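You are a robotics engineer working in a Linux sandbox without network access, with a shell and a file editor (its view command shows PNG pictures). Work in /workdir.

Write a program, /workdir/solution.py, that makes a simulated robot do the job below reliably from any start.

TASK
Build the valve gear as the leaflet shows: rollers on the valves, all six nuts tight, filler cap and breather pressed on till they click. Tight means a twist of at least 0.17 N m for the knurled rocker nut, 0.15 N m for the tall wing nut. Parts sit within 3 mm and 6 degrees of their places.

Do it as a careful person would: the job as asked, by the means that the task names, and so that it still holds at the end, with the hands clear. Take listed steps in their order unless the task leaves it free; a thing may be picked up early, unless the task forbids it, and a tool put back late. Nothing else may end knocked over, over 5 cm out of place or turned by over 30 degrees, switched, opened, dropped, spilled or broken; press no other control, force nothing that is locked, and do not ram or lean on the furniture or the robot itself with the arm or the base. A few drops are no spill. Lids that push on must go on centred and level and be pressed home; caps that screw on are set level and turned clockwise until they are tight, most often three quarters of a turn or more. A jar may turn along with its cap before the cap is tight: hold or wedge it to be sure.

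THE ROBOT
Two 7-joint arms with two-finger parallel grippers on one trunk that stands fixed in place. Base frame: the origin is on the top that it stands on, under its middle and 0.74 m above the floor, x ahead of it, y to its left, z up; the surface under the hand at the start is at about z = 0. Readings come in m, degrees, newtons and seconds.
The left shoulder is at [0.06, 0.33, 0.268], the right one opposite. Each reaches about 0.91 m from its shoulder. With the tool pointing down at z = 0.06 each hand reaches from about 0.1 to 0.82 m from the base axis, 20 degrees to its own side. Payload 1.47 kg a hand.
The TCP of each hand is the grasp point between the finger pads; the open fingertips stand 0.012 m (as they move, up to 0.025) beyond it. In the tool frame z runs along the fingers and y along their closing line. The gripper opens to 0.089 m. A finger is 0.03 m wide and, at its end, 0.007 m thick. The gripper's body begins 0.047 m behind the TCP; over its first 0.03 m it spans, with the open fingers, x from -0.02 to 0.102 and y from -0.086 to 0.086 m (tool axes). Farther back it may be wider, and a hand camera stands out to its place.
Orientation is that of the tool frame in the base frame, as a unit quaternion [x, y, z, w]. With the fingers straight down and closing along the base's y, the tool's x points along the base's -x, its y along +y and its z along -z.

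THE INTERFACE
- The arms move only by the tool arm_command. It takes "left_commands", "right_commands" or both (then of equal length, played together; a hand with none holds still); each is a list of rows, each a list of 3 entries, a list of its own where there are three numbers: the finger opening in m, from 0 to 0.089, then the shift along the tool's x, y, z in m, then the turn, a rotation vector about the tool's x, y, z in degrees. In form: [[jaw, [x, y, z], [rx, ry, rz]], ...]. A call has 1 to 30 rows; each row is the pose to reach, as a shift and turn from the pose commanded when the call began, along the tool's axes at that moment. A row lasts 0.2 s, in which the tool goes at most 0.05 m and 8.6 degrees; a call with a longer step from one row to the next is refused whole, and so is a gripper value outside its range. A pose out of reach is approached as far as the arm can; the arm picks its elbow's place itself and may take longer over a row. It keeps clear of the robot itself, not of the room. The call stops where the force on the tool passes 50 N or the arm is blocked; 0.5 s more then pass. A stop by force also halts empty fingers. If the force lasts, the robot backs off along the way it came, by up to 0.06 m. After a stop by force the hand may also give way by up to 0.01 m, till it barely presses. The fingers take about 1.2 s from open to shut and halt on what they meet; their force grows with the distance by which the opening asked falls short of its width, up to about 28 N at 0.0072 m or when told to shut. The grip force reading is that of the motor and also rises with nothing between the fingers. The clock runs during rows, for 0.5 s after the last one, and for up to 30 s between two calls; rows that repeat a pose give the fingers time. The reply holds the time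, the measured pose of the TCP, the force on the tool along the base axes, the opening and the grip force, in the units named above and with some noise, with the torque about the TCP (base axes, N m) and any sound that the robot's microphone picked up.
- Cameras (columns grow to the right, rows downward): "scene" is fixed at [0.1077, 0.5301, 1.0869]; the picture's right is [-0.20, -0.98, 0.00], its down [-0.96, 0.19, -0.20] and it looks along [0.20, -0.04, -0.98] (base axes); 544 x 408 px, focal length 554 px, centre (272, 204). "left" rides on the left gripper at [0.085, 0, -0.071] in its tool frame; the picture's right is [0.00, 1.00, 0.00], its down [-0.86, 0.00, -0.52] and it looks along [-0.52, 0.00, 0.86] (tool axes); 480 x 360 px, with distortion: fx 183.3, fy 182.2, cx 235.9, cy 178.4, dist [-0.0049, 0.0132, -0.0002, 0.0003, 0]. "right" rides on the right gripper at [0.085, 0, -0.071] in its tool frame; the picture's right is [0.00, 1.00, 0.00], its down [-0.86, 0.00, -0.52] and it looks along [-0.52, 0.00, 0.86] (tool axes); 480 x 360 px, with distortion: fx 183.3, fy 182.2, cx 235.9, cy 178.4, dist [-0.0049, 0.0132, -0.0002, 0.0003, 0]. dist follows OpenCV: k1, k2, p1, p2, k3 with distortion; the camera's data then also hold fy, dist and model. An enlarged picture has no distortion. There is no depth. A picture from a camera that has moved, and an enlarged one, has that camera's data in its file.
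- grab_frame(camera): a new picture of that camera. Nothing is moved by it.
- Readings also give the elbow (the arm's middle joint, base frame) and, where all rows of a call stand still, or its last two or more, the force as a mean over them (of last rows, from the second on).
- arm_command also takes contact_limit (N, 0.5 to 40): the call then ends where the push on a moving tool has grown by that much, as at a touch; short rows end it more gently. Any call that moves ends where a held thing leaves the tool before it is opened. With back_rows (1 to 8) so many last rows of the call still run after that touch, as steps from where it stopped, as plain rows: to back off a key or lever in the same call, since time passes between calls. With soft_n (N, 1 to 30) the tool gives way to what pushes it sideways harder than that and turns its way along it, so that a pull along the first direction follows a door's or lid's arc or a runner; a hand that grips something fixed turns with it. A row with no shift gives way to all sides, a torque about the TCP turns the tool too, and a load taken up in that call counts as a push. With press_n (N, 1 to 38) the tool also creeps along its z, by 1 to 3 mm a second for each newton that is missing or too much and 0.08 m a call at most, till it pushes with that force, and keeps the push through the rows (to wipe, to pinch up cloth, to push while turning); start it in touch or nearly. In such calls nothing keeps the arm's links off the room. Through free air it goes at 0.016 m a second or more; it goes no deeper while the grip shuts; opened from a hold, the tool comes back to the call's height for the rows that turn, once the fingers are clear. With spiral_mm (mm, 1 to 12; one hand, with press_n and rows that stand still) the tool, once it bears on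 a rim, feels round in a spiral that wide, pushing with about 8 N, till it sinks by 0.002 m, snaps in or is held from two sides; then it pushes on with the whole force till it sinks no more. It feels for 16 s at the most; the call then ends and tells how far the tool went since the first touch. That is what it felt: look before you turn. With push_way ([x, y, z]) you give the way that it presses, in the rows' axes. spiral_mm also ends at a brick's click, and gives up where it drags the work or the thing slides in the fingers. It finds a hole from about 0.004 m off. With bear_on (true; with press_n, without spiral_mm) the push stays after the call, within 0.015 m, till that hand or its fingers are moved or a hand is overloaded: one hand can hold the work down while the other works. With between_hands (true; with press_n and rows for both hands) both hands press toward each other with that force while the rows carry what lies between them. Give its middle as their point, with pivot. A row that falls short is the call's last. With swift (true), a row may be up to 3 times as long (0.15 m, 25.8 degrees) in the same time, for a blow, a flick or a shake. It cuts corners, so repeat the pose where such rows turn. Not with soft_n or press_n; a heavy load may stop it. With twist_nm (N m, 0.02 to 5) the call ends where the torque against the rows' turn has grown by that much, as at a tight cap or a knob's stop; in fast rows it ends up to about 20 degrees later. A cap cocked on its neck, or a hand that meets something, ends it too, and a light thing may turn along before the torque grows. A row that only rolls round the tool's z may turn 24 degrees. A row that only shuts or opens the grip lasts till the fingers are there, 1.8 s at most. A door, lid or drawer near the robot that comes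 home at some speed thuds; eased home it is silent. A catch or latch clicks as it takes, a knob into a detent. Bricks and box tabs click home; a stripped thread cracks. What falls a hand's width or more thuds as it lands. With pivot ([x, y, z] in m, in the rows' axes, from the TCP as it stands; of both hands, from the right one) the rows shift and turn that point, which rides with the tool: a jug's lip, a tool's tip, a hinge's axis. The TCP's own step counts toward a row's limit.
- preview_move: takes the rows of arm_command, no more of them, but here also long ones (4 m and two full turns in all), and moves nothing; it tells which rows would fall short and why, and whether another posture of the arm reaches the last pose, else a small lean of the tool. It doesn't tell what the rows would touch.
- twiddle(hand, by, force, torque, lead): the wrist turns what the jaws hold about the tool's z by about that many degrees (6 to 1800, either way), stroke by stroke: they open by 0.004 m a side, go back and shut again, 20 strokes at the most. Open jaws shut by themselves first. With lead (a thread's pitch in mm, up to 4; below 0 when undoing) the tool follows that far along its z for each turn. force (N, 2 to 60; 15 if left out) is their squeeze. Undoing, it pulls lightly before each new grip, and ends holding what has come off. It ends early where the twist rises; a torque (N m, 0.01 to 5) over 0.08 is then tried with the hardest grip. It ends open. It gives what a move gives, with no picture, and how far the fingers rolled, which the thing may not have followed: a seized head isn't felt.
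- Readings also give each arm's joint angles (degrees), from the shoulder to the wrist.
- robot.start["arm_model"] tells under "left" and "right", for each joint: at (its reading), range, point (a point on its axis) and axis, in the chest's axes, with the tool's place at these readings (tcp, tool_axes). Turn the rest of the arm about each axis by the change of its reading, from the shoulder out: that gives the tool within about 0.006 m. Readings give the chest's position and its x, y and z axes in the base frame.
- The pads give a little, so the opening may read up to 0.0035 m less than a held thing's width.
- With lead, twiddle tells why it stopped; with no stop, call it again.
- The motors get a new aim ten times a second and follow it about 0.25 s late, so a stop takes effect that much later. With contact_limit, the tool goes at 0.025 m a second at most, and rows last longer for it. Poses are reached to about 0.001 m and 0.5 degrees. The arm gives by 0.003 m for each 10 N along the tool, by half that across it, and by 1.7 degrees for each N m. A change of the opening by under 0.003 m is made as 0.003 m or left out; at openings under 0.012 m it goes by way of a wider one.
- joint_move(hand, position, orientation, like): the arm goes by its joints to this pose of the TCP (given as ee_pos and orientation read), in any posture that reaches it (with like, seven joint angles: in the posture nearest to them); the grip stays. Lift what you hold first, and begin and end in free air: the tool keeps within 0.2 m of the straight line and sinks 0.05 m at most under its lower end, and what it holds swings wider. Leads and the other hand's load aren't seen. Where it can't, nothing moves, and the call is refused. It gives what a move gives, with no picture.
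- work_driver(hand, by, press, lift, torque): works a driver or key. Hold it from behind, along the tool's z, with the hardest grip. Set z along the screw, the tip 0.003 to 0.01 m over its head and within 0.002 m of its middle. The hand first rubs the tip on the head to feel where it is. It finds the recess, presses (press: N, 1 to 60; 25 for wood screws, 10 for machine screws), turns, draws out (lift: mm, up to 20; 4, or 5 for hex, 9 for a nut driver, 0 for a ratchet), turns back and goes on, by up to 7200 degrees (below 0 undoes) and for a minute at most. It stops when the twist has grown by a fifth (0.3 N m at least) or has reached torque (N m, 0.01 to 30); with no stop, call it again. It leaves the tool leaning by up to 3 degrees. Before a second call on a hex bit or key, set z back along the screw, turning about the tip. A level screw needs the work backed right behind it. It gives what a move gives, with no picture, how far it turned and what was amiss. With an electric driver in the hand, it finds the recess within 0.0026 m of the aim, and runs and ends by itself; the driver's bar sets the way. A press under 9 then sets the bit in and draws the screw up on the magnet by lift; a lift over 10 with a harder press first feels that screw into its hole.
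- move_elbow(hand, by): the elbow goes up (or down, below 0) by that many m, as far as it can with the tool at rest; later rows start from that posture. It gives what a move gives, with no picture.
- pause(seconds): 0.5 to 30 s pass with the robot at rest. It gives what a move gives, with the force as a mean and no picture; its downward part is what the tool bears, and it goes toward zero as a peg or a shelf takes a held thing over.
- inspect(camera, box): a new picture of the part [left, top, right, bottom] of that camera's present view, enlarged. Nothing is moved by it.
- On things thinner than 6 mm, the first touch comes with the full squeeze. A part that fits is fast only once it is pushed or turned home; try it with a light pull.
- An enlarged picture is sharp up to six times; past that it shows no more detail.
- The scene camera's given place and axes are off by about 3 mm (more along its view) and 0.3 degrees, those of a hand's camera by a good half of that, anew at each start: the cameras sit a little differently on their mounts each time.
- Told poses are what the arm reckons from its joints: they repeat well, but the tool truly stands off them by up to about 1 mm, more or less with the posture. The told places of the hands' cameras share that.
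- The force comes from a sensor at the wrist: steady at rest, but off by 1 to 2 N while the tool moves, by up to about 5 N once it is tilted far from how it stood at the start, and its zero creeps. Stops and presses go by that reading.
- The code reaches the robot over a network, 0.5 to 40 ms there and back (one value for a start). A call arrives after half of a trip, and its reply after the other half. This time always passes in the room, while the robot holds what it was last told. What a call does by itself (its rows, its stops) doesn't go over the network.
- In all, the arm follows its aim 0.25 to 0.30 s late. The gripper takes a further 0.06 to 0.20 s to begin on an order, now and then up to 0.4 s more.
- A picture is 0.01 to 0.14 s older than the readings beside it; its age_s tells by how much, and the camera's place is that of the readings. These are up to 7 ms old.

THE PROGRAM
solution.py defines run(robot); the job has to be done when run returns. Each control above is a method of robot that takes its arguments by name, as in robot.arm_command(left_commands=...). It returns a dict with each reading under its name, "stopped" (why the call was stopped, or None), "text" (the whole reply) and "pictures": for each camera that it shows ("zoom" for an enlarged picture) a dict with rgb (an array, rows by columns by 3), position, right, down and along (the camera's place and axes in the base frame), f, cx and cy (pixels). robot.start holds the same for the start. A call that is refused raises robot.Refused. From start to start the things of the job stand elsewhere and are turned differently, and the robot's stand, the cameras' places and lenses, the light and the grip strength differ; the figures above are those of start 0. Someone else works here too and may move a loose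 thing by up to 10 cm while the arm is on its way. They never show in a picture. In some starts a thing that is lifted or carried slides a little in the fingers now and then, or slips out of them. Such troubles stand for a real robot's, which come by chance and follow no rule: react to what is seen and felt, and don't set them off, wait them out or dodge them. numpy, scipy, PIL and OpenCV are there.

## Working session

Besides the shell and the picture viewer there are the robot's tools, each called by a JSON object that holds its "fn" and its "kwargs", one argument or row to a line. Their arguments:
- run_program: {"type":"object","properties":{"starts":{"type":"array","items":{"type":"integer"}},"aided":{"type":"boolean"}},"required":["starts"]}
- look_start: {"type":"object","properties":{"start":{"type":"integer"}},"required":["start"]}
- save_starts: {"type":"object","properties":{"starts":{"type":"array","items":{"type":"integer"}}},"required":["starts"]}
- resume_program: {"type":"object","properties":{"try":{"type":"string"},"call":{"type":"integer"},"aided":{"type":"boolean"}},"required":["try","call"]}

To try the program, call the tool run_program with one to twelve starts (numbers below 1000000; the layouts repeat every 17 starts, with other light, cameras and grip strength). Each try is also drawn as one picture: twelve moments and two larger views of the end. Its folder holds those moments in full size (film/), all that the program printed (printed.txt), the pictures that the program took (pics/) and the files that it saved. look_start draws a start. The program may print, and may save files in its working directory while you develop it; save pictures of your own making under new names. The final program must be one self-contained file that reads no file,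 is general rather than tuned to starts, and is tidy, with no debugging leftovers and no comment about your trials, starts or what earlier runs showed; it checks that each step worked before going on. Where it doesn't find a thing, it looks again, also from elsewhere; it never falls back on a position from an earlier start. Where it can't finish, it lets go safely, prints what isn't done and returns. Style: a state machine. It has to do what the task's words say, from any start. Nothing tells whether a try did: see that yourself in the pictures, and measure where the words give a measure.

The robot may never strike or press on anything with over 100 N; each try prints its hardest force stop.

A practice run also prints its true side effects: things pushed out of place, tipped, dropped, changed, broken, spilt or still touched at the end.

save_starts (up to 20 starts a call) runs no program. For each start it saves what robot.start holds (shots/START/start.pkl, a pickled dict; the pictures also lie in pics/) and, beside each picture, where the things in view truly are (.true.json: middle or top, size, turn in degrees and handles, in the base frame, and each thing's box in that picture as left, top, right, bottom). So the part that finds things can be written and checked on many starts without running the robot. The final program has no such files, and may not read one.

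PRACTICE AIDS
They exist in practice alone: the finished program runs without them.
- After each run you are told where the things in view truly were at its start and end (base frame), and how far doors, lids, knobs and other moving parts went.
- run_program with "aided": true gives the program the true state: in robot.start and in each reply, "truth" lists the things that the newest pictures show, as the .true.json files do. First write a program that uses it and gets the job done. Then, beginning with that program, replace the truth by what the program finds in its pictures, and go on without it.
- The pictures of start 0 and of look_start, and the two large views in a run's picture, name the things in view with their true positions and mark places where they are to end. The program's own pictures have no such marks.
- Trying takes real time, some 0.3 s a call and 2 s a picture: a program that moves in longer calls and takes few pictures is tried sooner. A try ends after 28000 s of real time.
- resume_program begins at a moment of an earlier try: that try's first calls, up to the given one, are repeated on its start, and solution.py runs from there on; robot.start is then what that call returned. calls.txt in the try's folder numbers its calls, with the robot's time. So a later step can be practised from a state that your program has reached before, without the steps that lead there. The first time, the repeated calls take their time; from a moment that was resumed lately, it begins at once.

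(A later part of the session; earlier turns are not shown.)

```bash
cd /workdir; cat dev/src/50_arm.py dev/src/55_moves.py
```

```text
# ---------------------------------------------------------------- the arm's postures

class Trouble(Exception):
    """A step did not work; the state machine decides what to do about it."""


TOOL_SPHERES = np.array([(0, 0, 5, 25), (0, 30, -25, 25), (0, -30, -25, 25), (5, 30, -70, 35), (5, -30, -70, 35),
                         (-35, 0, -105, 30), (85, 0, -75, 25), (0, 0, -130, 45), (0, 0, -190, 42),
                         (0, 0, -250, 45)]) * MM
FOOT_GUARD = np.array([(x, side * y, z, distance) for side in (-1, 1) for x, y, z, distance in (
    (0, 30, -40, 101), (0, 60, -80, 90), (85, 0, -80, 86), (-40, 0, -80, 85), (0, 60, 0, 69), (40, 60, 0, 51),
    (-40, 60, 0, 48))]) * MM  # points of the tool frame, and how far the arm keeps them from its own foot's axis
DETOURS = np.vstack([[(0, shoulder, 0, elbow, 0, 0, 0) for shoulder, elbow in ((0, 0), (-15, -20), (10, -25), (-25, -45))],
                     np.random.default_rng(0).normal(0, (20, 20, 30, 25, 20, 20, 0), (60, 7))])  # joint angles added midway
HARD = 4.0  # the strain from which a posture is not used
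ASIDES = [(swing, -back, 0, back / 2, 0, 0, 0) for swing in (0, -45, 45, -90) for back in (0, 35)]  # where else to flip


def effort(posture, others, bend=0):
    """What it takes to go from a posture to each of the others. Flipping the wrist over takes more, and so does
    ending with it bent against the sign of bend."""
    flip = (others[:, 5] * posture[5] < 0) * (1.0 if posture[5] > 0 else 0.2)
    return np.linalg.norm(others - posture, axis=1) / 500 + flip + 2.5 * (others[:, 5] * bend < 0)


class Chain:
    """One arm's joints. Postures are rows of seven angles."""

    def __init__(self, start, side):
        model = start["arm_model"][side]
        chest = pose(start["chest position"], np.array(start["chest axes"]).T)
        self.at, (self.low, self.high) = np.array(model["at"]), np.array(model["range"]).T
        self.points, self.axes = carry(chest, model["point"]), unit(np.array(model["axis"]) @ chest[:3, :3].T)
        self.tool = chest @ pose(model["tcp"], Rotation.from_matrix(np.array(model["tool_axes"]).T).as_matrix())
        self.foot = self.points[0] * (1, 1, 0)
        self.wall = shift(10.0)  # the wall behind the bench, across its own x; far off till the station is found

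    def frames(self, q):
        """The tool's poses, and a point on each joint's axis and that axis."""
        T, points, axes = np.tile(np.eye(4), (len(q), 1, 1)), [], []
        for point, axis, turned in zip(self.points, self.axes, np.radians(q - self.at).T):
            points.append(T[:, :3, :3] @ point + T[:, :3, 3])
            axes.append(T[:, :3, :3] @ axis)
            K = np.cross(np.eye(3), axis)
            step = np.tile(np.eye(4), (len(q), 1, 1))
            step[:, :3, :3] += np.multiply.outer(np.sin(turned), K) + np.multiply.outer(1 - np.cos(turned), K @ K)
            step[:, :3, 3] = point - step[:, :3, :3] @ point
            T = T @ step
        return T @ self.tool, np.stack(points, 1), np.stack(axes, 1)

    def solve(self, targets, seeds, rounds=30):
        """Postures that reach the targets, found from the seeds by least steps, and which of them do."""
        q = np.clip(seeds, self.low + 1, self.high - 1)
        targets, error = np.broadcast_to(targets, (len(q), 4, 4)), np.ones((len(q), 6))
        for _ in range(rounds):
            i = np.nonzero(np.abs(error).max(1) > 1e-4)[0]
            if not len(i):
                break
            T, points, axes = self.frames(q[i])
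            turned = Rotation.from_matrix(targets[i, :3, :3] @ T[:, :3, :3].transpose(0, 2, 1)).as_rotvec()
            error[i] = np.hstack([targets[i, :3, 3] - T[:, :3, 3], 0.25 * turned])
            J = np.concatenate([np.cross(axes, T[:, None, :3, 3] - points), 0.25 * axes], 2)
            for _ in range(2):
                square = J.transpose(0, 2, 1) @ J + 2e-5 * np.eye(6)
                step = np.degrees(J @ np.linalg.solve(square, error[i, :, None]))[..., 0]
                at_end = ((q[i] >= self.high - 1) & (step > 0)) | ((q[i] <= self.low + 1) & (step < 0))
                J = J * ~at_end[..., None]
            step *= np.minimum(1, 25 / (np.abs(step).max(1, keepdims=True) + 1e-9))
            q[i] = np.clip(q[i] + step, self.low + 1, self.high - 1)
        return q, np.abs(error).max(1) < 5e-4

    def seeds(self, target):
        """Postures to start from: the elbow swung to either side, the wrist plain or flipped."""
        dx, dy, _ = carry(target, (0, 0, -0.25)) - self.foot
        way, heading = self.axes[0, 2], np.degrees(np.arctan2(dy, dx))
        q = np.array([(way * heading + swing, -25, -swing, 130, roll, bend, 0) for swing in (0, -35, 35, -70, 70)
                      for roll, bend in ((0, 70), (-160, -65), (160, -65))], float)
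        T, _, axes = self.frames(q)
        own_x, own_z = T[:, :3, 0], axes[:, 6]
        q[:, 6] = np.degrees(np.arctan2(np.cross(own_x, target[:3, 0])[:, None] @ own_z[..., None],
                                        (own_x @ target[:3, 0])[:, None, None]))[:, 0, 0]
        return q

    def off_foot(self, tools):
        """For each tool pose, how much farther the hand is from the arm's own foot than it has to be."""
        points = carry_all(tools, FOOT_GUARD[:, :3]) - self.foot
        points[..., 2] = np.maximum(0, points[..., 2] - 0.25)
        return (np.linalg.norm(points, axis=2) - FOOT_GUARD[:, 3]).min(1)

    def room(self, q):
        """The least gap between the hand or forearm and the arm's own foot and upper arm, the mast, the other
        arm's foot, the bench and the wall."""
        T, points, _ = self.frames(q)
        shoulder, elbow, wrist = points[:, 1], points[:, 3], points[:, 5]
        forearm = np.stack([wrist + share * (elbow - wrist) for share in (0, 0.3, 0.65)], 1)
        balls = np.concatenate([carry_all(T, TOOL_SPHERES[:, :3]), forearm], 1)
        radii = np.append(TOOL_SPHERES[:, 3], (0.055, 0.05, 0.05))
        gaps = [(balls[..., 2] - radii)[:, -5:].min(1), self.off_foot(T),
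                (-carry(inverse(self.wall), balls)[..., 0] - radii).min(1)]
        foot, mast, mirror = np.tile(self.foot, (len(q), 1)), np.zeros((len(q), 3)), (1, -1, 1)
        for a, b, radius, upto in ((foot, shoulder, 0.052, -1), (shoulder, shoulder, 0.08, -1), (shoulder, elbow, 0.06, -2),
                                   (mast, mast + Z, 0.06, None), (foot * mirror, shoulder * mirror, 0.11, None)):
            line, v = (b - a)[:, None], balls - a[:, None]
            t = np.clip((v * line).sum(2) / ((line ** 2).sum(2) + 1e-9), 0, 1)
            gaps.append((np.linalg.norm(v - t[..., None] * line, axis=2) - radii - radius)[:, :upto].min(1))
        return np.min(gaps, 0)

    def strain(self, q):
        """How awkward each posture is: 0 is easy, above 3 is barely usable."""
        slack, wrist = np.minimum(q - self.low, self.high - q), self.frames(q)[1][:, 5] - self.foot
        behind_mast = ramp(np.degrees(np.arctan2(wrist[:, 1], wrist[:, 0])) * np.sign(self.foot[1]), -85, -110)
        room = self.room(q)
        return (np.maximum(0, 1 - slack / 18) ** 2 @ (3, 1.5, 1.5, 1.5, 1.5, 1.5, 4.5)
                + np.maximum(0, 1 - room / 0.035) ** 2 * 2 + ramp(room, 0.015, 0.0)
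                + np.maximum(0, 1 - np.abs(q[:, 5]) / 20) + np.maximum(0, 1 - q[:, 3] / 45) ** 2 * 3
                + (q[:, 2] / 120) ** 2 + 0.5 * (q[:, 5] < 0) + 1.2 * behind_mast)

    def postures(self, paths, near, bend=0):
        """For each path (a few tool poses), the posture at its first pose from which all are easiest, and its strain."""
        paths = np.array(paths)
        seeds = np.array([np.vstack([self.seeds(path[0]), near]) for path in paths])
        count, q, first, strain = seeds.shape[1], seeds.reshape(-1, 7), None, 0
        for targets in paths.transpose(1, 0, 2, 3):
            q, reached = self.solve(np.repeat(targets, count, 0), q)
            first = q if first is None else first
            strain = np.maximum(strain, np.where(reached, self.strain(q), np.inf))
        costs = strain + effort(near, first, bend) + 10 * (strain >= HARD)
        best = costs.reshape(-1, count).argmin(1) + count * np.arange(len(paths))
        return first[best], strain[best]

    def ways(self, first, last):
        """Yields ways from posture to posture that keep off the robot: straight, or by a detour that stays high.
        A way is a list of legs; to flip over, the wrist first rolls and then bends, where there is room for that."""
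        least = min(0.01, *self.room(np.array([first, last]))) - 0.005
        wave, routes = np.sin(np.linspace(0, np.pi, 25))[:, None], [[first, last]]

        def is_free(way):
            heights = self.frames(way)[0][:, 2, 3]
            return (0.15 < heights.min() and heights.max() < 0.65 and ((way > self.low) & (way < self.high)).all()
                    and self.room(way).min() > least)

        if first[5] * last[5] < 0:
            bent = min(first, last, key=lambda q: q[5]) + ASIDES
            flips = [(np.where(np.arange(7) == 5, 30, q), q)[::1 if first[5] > 0 else -1] for q in bent]
            routes = [[first, *flip, last] for flip in flips if is_free(np.linspace(*flip, 25))]
        for detour, route in itertools.product(DETOURS, routes):
            legs = [np.linspace(a, b, 25) + wave * detour * (len(route) == 2 or min(a[5], b[5]) > 0)
                    for a, b in zip(route, route[1:]) if span(a, b) > 0]
            if legs and is_free(np.vstack(legs)):
                yield legs


# ---------------------------------------------------------------- moving and looking

def between(start, end, fraction):
    turned = spin(fraction * spin_of(end @ inverse(start)))
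    return pose(start[:3, 3] + fraction * (end[:3, 3] - start[:3, 3]), turned @ start[:3, :3])


def line(start, end, step=0.04, degrees=7.5):
    """Tool poses from start to end, a row apart, with a gentle start and stop."""
    count = int(np.ceil(max(span(end[:3, 3], start[:3, 3]) / step, span(spin_of(end @ inverse(start))) / degrees, 1)))
    return [between(start, end, f) for f in (np.append(np.arange(count) + 0.5, count) / count if count > 1 else [1.0])]


def raised(T, height):
    return shift(z=max(0.0, height - T[2, 3])) @ T


def swung(a, b):
    """The least rotation that takes direction a to direction b."""
    axis = np.cross(a, b)
    return pose(axes=spin(unit(axis if span(axis) > 1e-9 else np.cross(a, (0.3, 0.5, 0.8))) * angle(a, b)))


def stops_on(poses, at):
    """Where to stop next on a way through poses, the best first: as far on as the way is fairly straight."""
    gone = np.cumsum([0] + [span(a[:3, 3], b[:3, 3]) for a, b in zip(poses, poses[1:])])
    return sorted(range(len(poses) - 1, at, -2), key=lambda i: abs(gone[i] - gone[at] - 0.3))


class Arm:
    """One arm with its gripper and camera."""

    def __init__(self, robot, side, bench):
        self.robot, self.side, self.bench = robot, side, bench
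        self.chain, self.mount = Chain(robot.start, side), pose()
        self.lens = robot.start["pictures"][side]
        self.load = self.hold = self.held_width = None  # the part in the fingers, its pose in the tool frame, its width
        self.sounds = ""
        self.read(robot.start)
        self.aim, self.opening = self.T, min(self.width, WIDEST)  # what was last commanded

    def read(self, reply):
        side = self.side
        self.T = pose(reply[side + "_ee_pos"], Rotation.from_quat(reply[side + "_orientation"]).as_matrix())
        self.q = np.array(reply[side + "_joint angles"])
        self.width, self.force = reply[side + "_width"], np.array(reply[side + "_wrist_force"])
        self.reply, self.torque = reply, np.array(reply[side + "_torque"])
        self.sounds += str(reply.get("heard") or "")
        if self.load:
            self.load.T = self.T @ self.hold

    def call(self, control, aim=None, **arguments):
        """Calls a control that moves the arm, and keeps track of the commanded pose, which rows start from."""
        try:
            self.read(getattr(self.robot, control)(**arguments))
        except self.robot.Refused as refusal:
            raise Trouble(f"{control} was refused: {refusal}") from refusal
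        followed = aim is not None and not self.reply["stopped"] and self.off(aim) < 0.003
        self.aim = between(aim, self.T, 0.25) if followed else self.T
        return self.reply

    def rows(self, rows, **options):
        """Plays rows of (opening, shift, turn) given in the tool's present axes."""
        opening, step, turned = rows[-1]
        commands = [[float(jaw), [float(v) for v in a], [float(v) for v in b]] for jaw, a, b in rows]
        self.call("arm_command", self.aim @ pose(step, spin(turned)), **{self.side + "_commands": commands}, **options)
        self.opening = opening
        trace(self, rows, options)  #DBG
        return self.reply

    def follow(self, poses, opening=None, **options):
        opening = self.opening if opening is None else opening
        while True:
            count = 1
            while count < min(30, len(poses)) and span(spin_of(inverse(self.aim) @ poses[count])) < 165:
                count += 1
            steps, poses = [inverse(self.aim) @ T for T in poses[:count]], poses[count:]
            reply = self.rows([(opening, step[:3, 3], spin_of(step)) for step in steps], **options)
            if reply["stopped"] or not poses or self.off(poses[0]) > 0.06:
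                return reply
            poses = line(self.aim, poses[0]) + poses[1:]

    def off(self, T):
        """How far the tool is from T, a degree counting as 2 mm."""
        return max(span(self.T[:3, 3], T[:3, 3]), 2 * MM * span(spin_of(inverse(self.T) @ T)))

    def arrive(self, T):
        if self.reply["stopped"] or self.off(T) > 0.02:
            raise Trouble(f"the arm fell short by {self.off(T):.3f} m: {self.reply['stopped']}")

    def go(self, T, opening=None, step=0.04):
        self.follow(line(self.aim, T, step) + [T], opening)
        self.arrive(T)

    def feel(self, T, limit, step=0.002):
        """Goes slowly towards T and tells whether a touch stopped it."""
        return bool(self.follow(line(self.aim, T, step, 2) + [T], contact_limit=limit)["stopped"])

    def reaches(self, T, opening):
        """Whether the robot itself finds a posture for T that keeps clear of its own body."""
        step = inverse(self.aim) @ T
        row = [opening, step[:3, 3].tolist(), spin_of(step).tolist()]
        text = self.robot.preview_move(**{self.side + "_commands": [row]})["text"]
        if "short by" in text: say('  preview', show(T), text[:400].replace('\n', ' | '))  #DBG
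        return "short by" not in text or ("another posture" in text and "no clear" not in text)

    def jaw(self, opening):
        return self.rows([(opening, (0, 0, 0), (0, 0, 0))] * 2)

    def push(self, force, turns=(0,) * 5, **options):
        """Presses straight down, standing still or turning about the vertical."""
        down = -self.T[2, :3]
        return self.rows([(self.opening, (0, 0, 0), a * down) for a in turns], press_n=force, push_way=down.tolist(),
                         **options)

    def body(self, opening=None):
        """The gripper and its load in the tool frame."""
        solids = gripper(round(max(self.width, opening or 0) / MM))
        return solids + self.load.shape.solids.at(self.hold) if self.load else solids

    def is_clear(self, poses, body, obstacles):
        """Whether the hand keeps off all things on this way; over its two ends it may pass closer."""
        ends = [(T[:2, 3], min(obstacles.gap(body.at(T)) - MM, 0.005)) for T in (poses[0], poses[-1])]
        return all(obstacles.gap(body.at(T)) >= min([0.015] + [gap + 0.15 * span(T[:2, 3], at) for at, gap in ends])
                   for T in poses[1:-1])

    def strain_along(self, poses):
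        """The worst strain on the way if the joints follow these poses by least steps, and the last posture."""
        way = [self.q]
        for T in poses:
            q, reached = self.chain.solve(T, way[-1][None], 6)
            if not reached[0]:
                return np.inf, self.q
            way.append(q[0])
        return self.chain.strain(np.array(way[1:])).max(), way[-1]

    @property
    def bend(self):
        """The sign of the wrist's bend if that is to be kept, else 0: flipping over would swing a load wide."""
        return np.sign(self.q[5]) if self.load else 0

    def travel(self, T, then=(), opening=None, bend=0):
        """Goes through free air to T, in a posture from which the poses in then can be reached as well."""
        body, obstacles, bend = self.body(opening), self.bench.obstacles(self.load), bend or self.bend
        (posture,), (strain,) = self.chain.postures([[T, *then]], self.q, bend)
        if strain > HARD:
            raise Trouble("no posture reaches there")
        allowed, start, awkward = max(strain, self.chain.strain(self.q[None])[0]) + 0.5, self.aim, []
        for height in (0, 0.1, 0.16, 0.22):
            corners = [start, raised(start, height), raised(T, height), T]
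            legs = [(a, b) for a, b in zip(corners, corners[1:]) if not np.allclose(a, b)]
            way = [start] + [step for a, b in legs for step in line(a, b)]
            if len(way) < 26 and self.is_clear([start] + [s for a, b in legs for s in line(a, b, 0.015)], body, obstacles):
                worst, q = self.strain_along(way + [s for a, b in zip((T, *then), then) for s in line(a, b)])
                if worst <= allowed and self.chain.strain(q[None])[0] <= strain + 0.5 and q[5] * posture[5] * abs(bend) >= 0:
                    if self.follow(way[1:] + [T], opening)["stopped"] or self.off(T) < 0.02:
                        return self.arrive(T)
                    awkward = []
                    break
                if worst < HARD:
                    awkward.append(way)
        if not self.swing(T, then, opening, bend, body, obstacles):
            if not awkward:
                raise Trouble("no clear way leads there")
            self.follow(awkward[0][1:] + [T], opening)
            self.arrive(T)

    def swing(self, T, then, opening, bend, body, obstacles):
        """Travels by the joints, well above the work, where straight moves would wind the arm up; false if it cannot."""
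        ways = []
        for height, back in itertools.product((0.2, 0.27, 0.36), (0.0, 0.06, 0.11)):
            begin, end = (raised(P @ shift(z=-back * (P[2, 3] < height)), height) for P in (self.aim, T))
            rise, first = self.strain_along(line(self.aim, begin))
            (last,), (strain,) = self.chain.postures([[end, T, *then]], first, bend)
            cost = max(rise, strain) + self.chain.strain(last[None])[0] + 0.2 * len(ways) + 4 * (last[5] * bend < 0)
            if cost == np.inf:
                continue
            for legs in itertools.islice(self.chain.ways(first, last), 8):
                poses = list(self.chain.frames(np.vstack(legs))[0])
                if self.is_clear(line(self.aim, begin) + poses + line(end, T), body, obstacles):
                    ways.append((cost, begin, legs))
                    break
            if ways and ways[-1][0] < 2:
                break
        if not ways:
            return False
        _, begin, legs = min(ways, key=lambda way: way[0])
        say('  swing', show(self.T), np.round(self.q), '->', show(T), np.round(legs[-1][-1]), len(legs))  #DBG
        if self.off(begin) > 0.01:
            self.follow(line(self.aim, begin))
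        for joints in legs:
            self.follow_joints(joints)
        self.go(T, opening)
        return True

    def follow_joints(self, joints):
        """Goes through a row of postures, with stops that keep the tool to their way; by rows where that is refused."""
        poses, at = self.chain.frames(joints)[0], 0
        while at < len(joints) - 1:
            stop = next((i for i in stops_on(poses, at)[:5] if self.joint_move(poses[i], joints[i])), None)
            if stop is None:
                stop = min(at + 3, len(joints) - 1)
                self.go(poses[stop])
            at = stop

    def joint_move(self, T, posture):
        """Goes by the joints to T; false if the robot refuses."""
        try:
            self.call("joint_move", hand=self.side, position=T[:3, 3].tolist(), like=posture.tolist(),
                      orientation=Rotation.from_matrix(T[:3, :3]).as_quat().tolist())
        except Trouble as trouble:
            open('trace.txt', 'a').write(f'refused {np.round(posture)} {show(T)} {trouble}\n')  #DBG
            return False
        trace(self, [], f'joint_move {np.round(posture)}')  #DBG
        self.arrive(T)
        return True

    def picture(self, points=None, margin=0.0):
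        """A picture from where the camera is, enlarged to hold the points with a margin round them."""
        if points is None:
            reply = self.robot.grab_frame(camera=self.side)
        else:
            whole = Picture(self.lens, self.T, self.width, self.mount)
            whole.T = self.T @ CAMERA
            pixels = np.clip(whole.project(points), 0, whole.size)
            half = (pixels.max(0) - pixels.min(0)) / 2 + margin * whole.scale(np.mean(points, 0))
            half = np.array([4, 3]) * int(np.clip(np.ceil(max(half / (4, 3))), 10, whole.size[1] // 6))
            middle = np.clip(np.round((pixels.max(0) + pixels.min(0)) / 2), half, whole.size - half)
            box = [int(v) for v in (*(middle - half), *(middle + half))]
            reply = self.robot.inspect(camera=self.side, box=box)
        data = reply["pictures"][self.side if points is None else "zoom"]
        picture = Picture(data, self.T, self.width, self.mount)
        note_picture(self, picture, reply)  #DBG
        return picture

    def look(self, points, distance, margin, unlike=(), yaw=None, opening=None, at=None):
        """Takes the camera to where it sees the points from above, but unlike from some earlier eyes; takes a picture."""
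        middle, solids = points.mean(0), self.bench.solids(at)
        sights = [-Z] + [spin(Z * a) @ spin(Y * lean) @ -Z for lean in (18, 36) for a in range(0, 360, 45)]
        views = []
        for sight in sights:
            eye = middle - distance * sight
            cost = abs(angle(sight, -Z) - 18 * isinstance(at, Part)) / 50 + 4 * solids.hide(points, eye).mean() + sum(
                2.5 * max(0.0, 1 - angle(sight, middle - earlier) / 33) for earlier in unlike)
            for heading in (yaw_of(self.T) if yaw is None else yaw) + np.arange(0, 360, 45):
                R = swung(-Z, sight) @ tool_down(heading, 12)
                T = pose(eye - carry(R, CAMERA[:3, 3])) @ R
                turned = span(spin_of(T @ inverse(self.T))) if yaw is None else 2 * abs(wrap(heading - yaw))
                views.append((cost + turned / 200 + angle(T[:3, 2], -Z) / 100, T))
        views = sorted(views, key=lambda view: view[0])[:70]
        postures, strains = self.chain.postures([[T] for _, T in views], self.q)
        body, obstacles, tries = self.body(opening), self.bench.obstacles(self.load), 0
        for i in np.argsort([cost for cost, _ in views] + 0.7 * strains + effort(self.q, postures)):
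            if strains[i] < 2.5 and tries < 4 and obstacles.gap(body.at(views[i][1])) > 0.018:
                try:
                    self.travel(views[i][1], opening=opening)
                    return self.picture(points, margin)
                except Trouble as trouble:
                    say('view failed', trouble)  #DBG
                    tries += 1
        raise Trouble("the camera cannot be brought there")
```

```bash
cd /workdir; cat dev/src/60_plan.py
```

```text
# ---------------------------------------------------------------- choosing how to take a part and put it down

STEEPEST = 58  # how far the tool may lean
MARGINS = ((6, 3, 0.0), (4, 1, 0.4), (2, 0, 1.0))  # the gaps (mm) inside and outside the open fingers, and their cost
OFFSETS = np.array([0, -4, 4, -8, 8, -12, 12, -18, 18, -27, 27, -34, 34]) * MM  # along a grip, from its middle
PITCHES = np.array([tool_down(0, pitch) for pitch in np.arange(0, 360, 11.25)])


@dataclass
class Stance:
    """A pose of the tool at a part, the opening with which the fingers come or go, and how awkward it all is.
    For taking a part: also the tool's pose in the part's frame, the width there, and whether it suits the seat."""
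    T: np.ndarray
    opening: float
    cost: float
    G: np.ndarray = None
    width: float = 0.0
    to_seat: bool = False
    bend: int = 0  # -1 if it is best taken with the wrist flipped


def lean_of(tools):
    return np.degrees(np.arccos(np.clip(-tools[..., 2, 2], -1, 1)))


def lifted(tools, heights):
    """Tool poses raised at right angles to their closing lines, so that what is between the pads stays there."""
    up = unit(Z - tools[..., 2:3, 1] * tools[..., :3, 1])
    tools = tools.copy()
    tools[..., :3, 3] += up * np.expand_dims(heights / up[..., 2], -1)
    return tools


def corners(shape, T):
    low, high = shape.cloud.min(0), shape.cloud.max(0)
    return carry(T, list(itertools.product(*zip(low, high))))


def likenesses(kind, T):
    """All poses in which a part stands as it does at T."""
    return [centred(kind.shape, T @ twin @ turned, carry(T, kind.shape.centre))
            for twin in (UPRIGHT, *kind.twins) for turned in (ALL_ROUND if kind.spins else [UPRIGHT])]


def tidied(kind, T):
    """The same pose with the part's z as high as its twins allow and, if it is round, its y level."""
    T = max((centred(kind.shape, T @ twin, carry(T, kind.shape.centre)) for twin in (UPRIGHT, *kind.twins)),
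            key=lambda twin: round(twin[2, 2], 3))
    return T @ turn(Z, np.degrees(np.arctan2(-T[2, 1], -T[2, 0]))) if kind.is_round and abs(T[2, 2]) < 0.999 else T


def nearest_likeness(kind, target, T):
    """The pose, of those in which a part stands as at target, to which it turns least from T."""
    twins = [centred(kind.shape, target @ twin, carry(target, kind.shape.centre)) for twin in (UPRIGHT, *kind.twins)]
    if kind.spins:
        twins = [pose(twin[:3, 3], swung(T[:3, 2], twin[:3, 2])[:3, :3] @ T[:3, :3]) for twin in twins]
    return min(twins, key=lambda twin: span(spin_of(twin @ inverse(T))))


def sits(kind, T, seat):
    """Whether a part at T is in its place."""
    seat, centre = nearest_likeness(kind, seat, T), kind.shape.centre
    return span(carry(T, centre), carry(seat, centre)) < 0.003 and span(spin_of(T @ inverse(seat))) < 6


def is_on_stud(part, seat):
    """Whether a part is a nut that is on the stud of its seat already."""
    return seat is not None and part.kind.torque > 0 and span(part.T[:2, 3], seat[:2, 3]) < 0.003 and tilt_of(part.T) < 12


def lies_on(upper, lower):
    """Whether lifting the lower part would lift the upper one."""
    cloud = carry(upper.T, upper.shape.cloud)
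    return any(lower.shape.solids.at(shift(z=z) @ lower.T).distance(cloud).min() < -2 * MM for z in (0.006, 0.014, 0.03))


@lru_cache(maxsize=None)
def faces(shape, grip, way):
    """Points between the two faces that a grip pinches, and points at which the part is wider than that."""
    frame = pose(np.array(grip.middle) * MM) @ grip.ways[way]
    grid, across = carry(frame, box_of_shifts((50, 0, 50), 1)), frame[:3, 1] * MM
    within, beyond = ([shape.solids.distance(grid + side * (grip.width / 2 + more) * across) < 0 for side in (-1, 1)]
                      for more in (-0.15, 1.3))
    return grid[within[0] & within[1]], np.vstack([grid[beyond[0] | beyond[1]][::3], 10 * Z + 10])


def bite(tools, points, width):
    """For each tool pose, how far inside the pads' outline the innermost of the points lies."""
    x, z = (tools[:, :3, k] @ points.T - (tools[:, :3, k] * tools[:, :3, 3]).sum(1)[:, None] for k in (0, 2))
    return np.minimum(0.015 - np.abs(x), fingertip(width) - z).max(1)


def grasps(part, grip, way, skew, relief):
    """Yields, for each margin, the tool poses at which the pads pinch a part one way, as deep as the things round it
    allow; the same in the frame of the part, which shutting turns by skew; their costs; and the opening."""
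    frame, width = part.T @ pose(np.array(grip.middle) * MM) @ grip.ways[way], grip.width * MM
    tools = frame @ PITCHES @ shift(z=grip.depth * MM - fingertip(width))
    tools = tools[lean_of(tools) < STEEPEST]
    along = min(frame[:3, 0], frame[:3, 2], key=lambda axis: abs(axis[2]))
    pitch = np.degrees(np.arccos(np.minimum(1, np.abs(tools[:, :3, 2] @ frame[:3, :3]).max(1))))
    prior = (grip.cost + np.abs(OFFSETS)[:, None] / 0.015 + lean_of(tools) / 50 + pitch / 80 + abs(skew) / 12).ravel()
    pivots = frame[:3, 3] + np.outer(OFFSETS, along)
    turns = np.repeat([pose(pivot) @ turn(Z, skew) @ pose(-pivot) for pivot in pivots], len(tools), 0)
    nominal = np.concatenate([pose(offset * along) @ tools for offset in OFFSETS])
    pinched, wider = (carry(part.T, points) for points in faces(part.shape, grip, way))
    i = np.nonzero(bite(nominal, pinched, width) > 2 * MM)[0]
    for clearance, leeway, cost in MARGINS:
        opening = min(round(grip.width + 2 * clearance + 0.6 * abs(skew)), 88)
        points = gripper_points(opening, round(grip.width))
        rise = np.maximum(0, relief.rise(turns[i] @ nominal[i], points, leeway) + 0.8 * MM)
        tools = lifted(nominal[i], rise)
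        depth, turned = bite(tools, pinched, width), turns[i] @ tools
        inmost = ((corners(part.shape, part.T) - tools[:, None, :3, 3]) @ tools[:, :3, 2:3]).min((1, 2))
        fine = (depth > 2 * MM) & (bite(tools, wider, width) < -MM) & (inmost > -0.04)
        for height in (0.0, 0.006, 0.015):
            fine[fine] = relief.rise(lifted(turned[fine], height), points, leeway) < 0
        costs = prior[i] + cost + rise / 0.02 + 6 * np.maximum(0, 1 - depth / 0.007) ** 2
        if fine.any():
            yield turned[fine], inverse(part.T) @ tools[fine], costs[fine], opening * MM


def settlings(part, G, width):
    """The ways to let a part go over the bench, squarely or askew, for each tool pose G in the part's frame:
    their costs, the directions in the part's frame that then point up, and the heights of its centre."""
    shape, back, angles = part.shape, -G[:, :3, 2], np.radians(np.arange(0, 85, 12))[:, None]
    own = shape.solids.hulls().reshape(-1, 3) - shape.centre
    hand = carry_all(G, gripper(round(width / MM) + 12, round(width / MM)).hulls().reshape(-1, 3)) - shape.centre
    found, urge = [], 5 * (1 + part.moves)
    for rest, twin in itertools.product(part.kind.rests, (UPRIGHT, *part.kind.twins)):
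        up = np.tile((rest @ twin)[2, :3], (len(G), 1))
        up = unit(back * (1, 1, 0) + 1e-6 * X) if part.kind.is_round and abs(rest[2, 2]) < 0.5 else up
        aside = unit(back - (back * up).sum(1)[:, None] * up + 1e-6 * np.roll(up, 1, 1))
        ups = np.cos(angles) * up[:, None] + np.sin(angles) * aside[:, None]
        height, lean = -(ups @ own.T).min(2), np.degrees(np.arccos(np.clip((ups * back[:, None]).sum(2), -1, 1)))
        drop = np.maximum(0, 1.5 * MM - (ups @ hand.transpose(0, 2, 1)).min(2) - height)
        weight = height + 0.25 * height[:, :1] * np.cos(angles.T)  # how high its weight is, to be on the safe side
        may_topple = np.cumsum(np.diff(weight, append=0) < 0, 1) * angles.T > 0
        cost = (urge * (tilt_of(rest) / 90 + 3 * may_topple) + (np.degrees(angles.T) / 24) ** 2 + drop / 0.003
                + np.abs(height - height[:, :1]) / 0.008 + lean / 100 + 100 * (lean > STEEPEST + 8))
        found.append((cost, ups, height + drop))
    return [np.concatenate(arrays, 1) for arrays in zip(*found)]


def suits_seat(kind, grip, G):
    """Which tool poses in a part's frame leave the tool upright enough to fit the part, or square where it may not lean."""
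    lean = np.min([lean_of(twin @ G) for twin in (UPRIGHT, *kind.twins)], 0)
    is_square = (lean < 1) & (np.linalg.norm(G[:, :2, 3] / MM - grip.middle[:2], axis=1) < 1)
    return (grip.cost < 1) & (lean < kind.slant if kind.slant else is_square)


def easiest(arm, stances, path_of):
    """Yields the stances that the arm can take along a path of poses, the least awkward first."""
    waiting, ready = sorted(stances, key=lambda s: s.cost), []
    while waiting or ready:
        if ready and (not waiting or ready[0].cost < waiting[0].cost + 0.7):
            yield ready.pop(0)
            continue
        batch, waiting = waiting[:32], waiting[32:]
        postures, strains = arm.chain.postures([path_of(s.T) for s in batch], arm.q, arm.bend)
        for s, cost, q in zip(batch, 0.7 * strains + effort(arm.q, postures, arm.bend), postures):
            s.cost, s.bend = s.cost + cost, -int(q[5] < 0)
        ready = sorted(ready + [s for s, strain in zip(batch, strains) if strain < HARD], key=lambda s: s.cost)


def first_reached(arm, stances):
    return next((s for s in itertools.islice(stances, 40) if arm.reaches(s.T, s.opening)), None)


def like_failed(bench, tools):
    """The cost of tool poses for being like those that have not worked."""
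    return sum(2 * np.maximum(0, 1 - np.linalg.norm((tools - failed) * (1, 1, 1, 10), axis=(1, 2)) / 0.6)
               for failed in bench.failed_tools)


def options(arm, part, relief, to_seat):
    """For each way that the tool can point, the best stances for taking a part to its seat and to a free spot."""
    kind, best = part.kind, {}
    ways = [(grip, k) for grip in kind.grips for k, way in enumerate(grip.ways) if abs(part.T[2] @ way[:, 1]) < 0.5]
    skews = [0] if kind.is_round and abs(part.T[2, 2]) > 0.7 else [0, -15, 15, -30, 30]
    for (grip, way), skew in itertools.product(ways, skews):
        for tools, G, costs, opening in grasps(part, grip, way, skew, relief):
            costs += 2 * np.maximum(0, 1 - arm.chain.off_foot(tools) / 0.02) ** 2
            costs += like_failed(arm.bench, tools)
            routes = {True: costs + 100 * ~(suits_seat(kind, grip, G) & (to_seat and not skew)),
                      False: costs + 3 + settlings(part, G, grip.width * MM)[0].min(1)}
            for (direct, costs), i in itertools.product(routes.items(), range(len(tools))):
                key = (grip, direct, *np.round(tools[i, :3, :3], 2).ravel())
                if costs[i] < (best[key].cost if key in best else 100):
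                    best[key] = Stance(tools[i], opening, costs[i], G[i], grip.width * MM, direct)
    return best.values()


def at_part(arm, part, seat):
    """The best stance for taking a part: straight to its seat, if one is given, or else to a free spot; or None."""
    relief = Relief(arm.bench.solids(part))

    def serving(stances):
        ready = []
        for s in stances:
            while ready and ready[0].cost < s.cost + 0.7:
                yield ready.pop(0)
            there = at_seat(arm, part.kind, seat, s.G, s.width, relief) if s.to_seat else s
            if there:
                s.cost, s.bend = s.cost + s.to_seat * min(0.7 * there.cost, 2.5), there.bend
                ready = sorted(ready + [s], key=lambda s: s.cost)
        yield from ready

    stances = options(arm, part, relief, seat is not None)
    return first_reached(arm, serving(easiest(arm, stances, lambda T: pick_path(part, seat, T))))


def pick_path(part, seat, tool):
    """The poses that taking a part leads the tool through; a nut that is on its stud is screwed on from there."""
    strokes = seat_path(part.kind, tool)[2:] if is_on_stud(part, seat) else []
    return [shift(z=0.03) @ lifted(tool, 0.015), tool, *strokes]


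def seat_path(kind, tool):
    """The poses that fitting takes the tool through: over the work, down and, if it has to screw, round and up."""
    strokes = [tool @ turn(Z, a) for a in (60, 120, 180)] + [shift(z=0.03) @ tool @ HALF_TURN]
    return [shift(z=0.07) @ tool, tool] + (strokes if kind.torque else [])


def at_seat(arm, kind, seat, G, width, relief, slack=MM):
    """The best stance for fitting a part that is held at G (the tool's pose in the part's frame), or None."""
    tools, stances = shift(z=kind.fall) @ np.array(likenesses(kind, seat)) @ G, {}
    for clearance, leeway, cost in ((2, 0, 0.9), (4, 0, 0.5), (2, 2, 0.4), (4, 2, 0.0)):
        opening = round(width / MM) + 2 * clearance
        rise = relief.rise(tools, gripper_points(opening, round(width / MM)), kind.leeway + leeway)
        costs = cost + np.maximum(0, rise) / MM
        for i in np.nonzero((rise < slack) & (lean_of(tools) < kind.slant + 4))[0]:
            if i not in stances or costs[i] < stances[i].cost:
                stances[i] = Stance(tools[i], opening * MM, costs[i])
    return next(easiest(arm, stances.values(), lambda T: seat_path(kind, T)), None)


def free_spots(bench, part):
    """Places on the bare bench and their costs: best near the part, with room round them and clear of the robot."""
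    spots = carry(bench.station, box_of_shifts((200, 280, 0), 10)) * (1, 1, 0)
    solids = bench.solids(part)
    room = np.min([solids.distance(spots + height * Z) for height in (0.003, 0.06)], 0) - min(part.shape.reach, 0.05)
    to_part, to_foot, to_mast = (np.linalg.norm(spots - place, axis=1) for place in (part.centre, bench.feet[0], 0))
    costs = (to_part / 0.4 + (np.maximum(0, 0.05 - room) / 0.04) ** 2 + np.maximum(0, 0.23 - to_foot) / 0.05
             + np.maximum(0, 0.22 - to_mast) / 0.05 + np.maximum(0, -spots[:, 1]) / 0.1)
    chosen, is_open = [], room > -0.01
    while len(chosen) < 24 and is_open.any():
        chosen.append(np.argmin(costs + 100 * ~is_open))
        is_open &= np.linalg.norm(spots - spots[chosen[-1]], axis=1) > 0.025
    return spots[chosen], costs[chosen]


def at_rest(arm):
    """The best stance for letting the part in the fingers go over a free spot, as near to upright as may be; or None."""
    part, G, width = arm.load, inverse(arm.hold), round(arm.held_width / MM)
    relief, (spots, spot_costs) = Relief(arm.bench.solids(part)), free_spots(arm.bench, part)
    (costs,), (ups,), (heights,) = settlings(part, G[None], arm.held_width)
    points, stances = np.hstack([gripper_points(width + 12, width), columns(carry(arm.hold, part.shape.cloud[::3]))]), []
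    for k in np.argsort(costs)[:12]:
        turns = [centred(part.shape, turned @ swung(ups[k], Z), (heights[k] + MM) * Z) @ G for turned in ALL_ROUND[::2]]
        tools = np.concatenate([pose(spot) @ turns for spot in spots])
        total = costs[k] + np.repeat(spot_costs, len(turns)) + like_failed(arm.bench, tools)
        stances += [Stance(tools[i], (width + 12) * MM, total[i]) for i in np.nonzero(relief.rise(tools, points, 8) < 0)[0]]
    return first_reached(arm, easiest(arm, stances, lambda T: [shift(z=0.06) @ T, T]))
```

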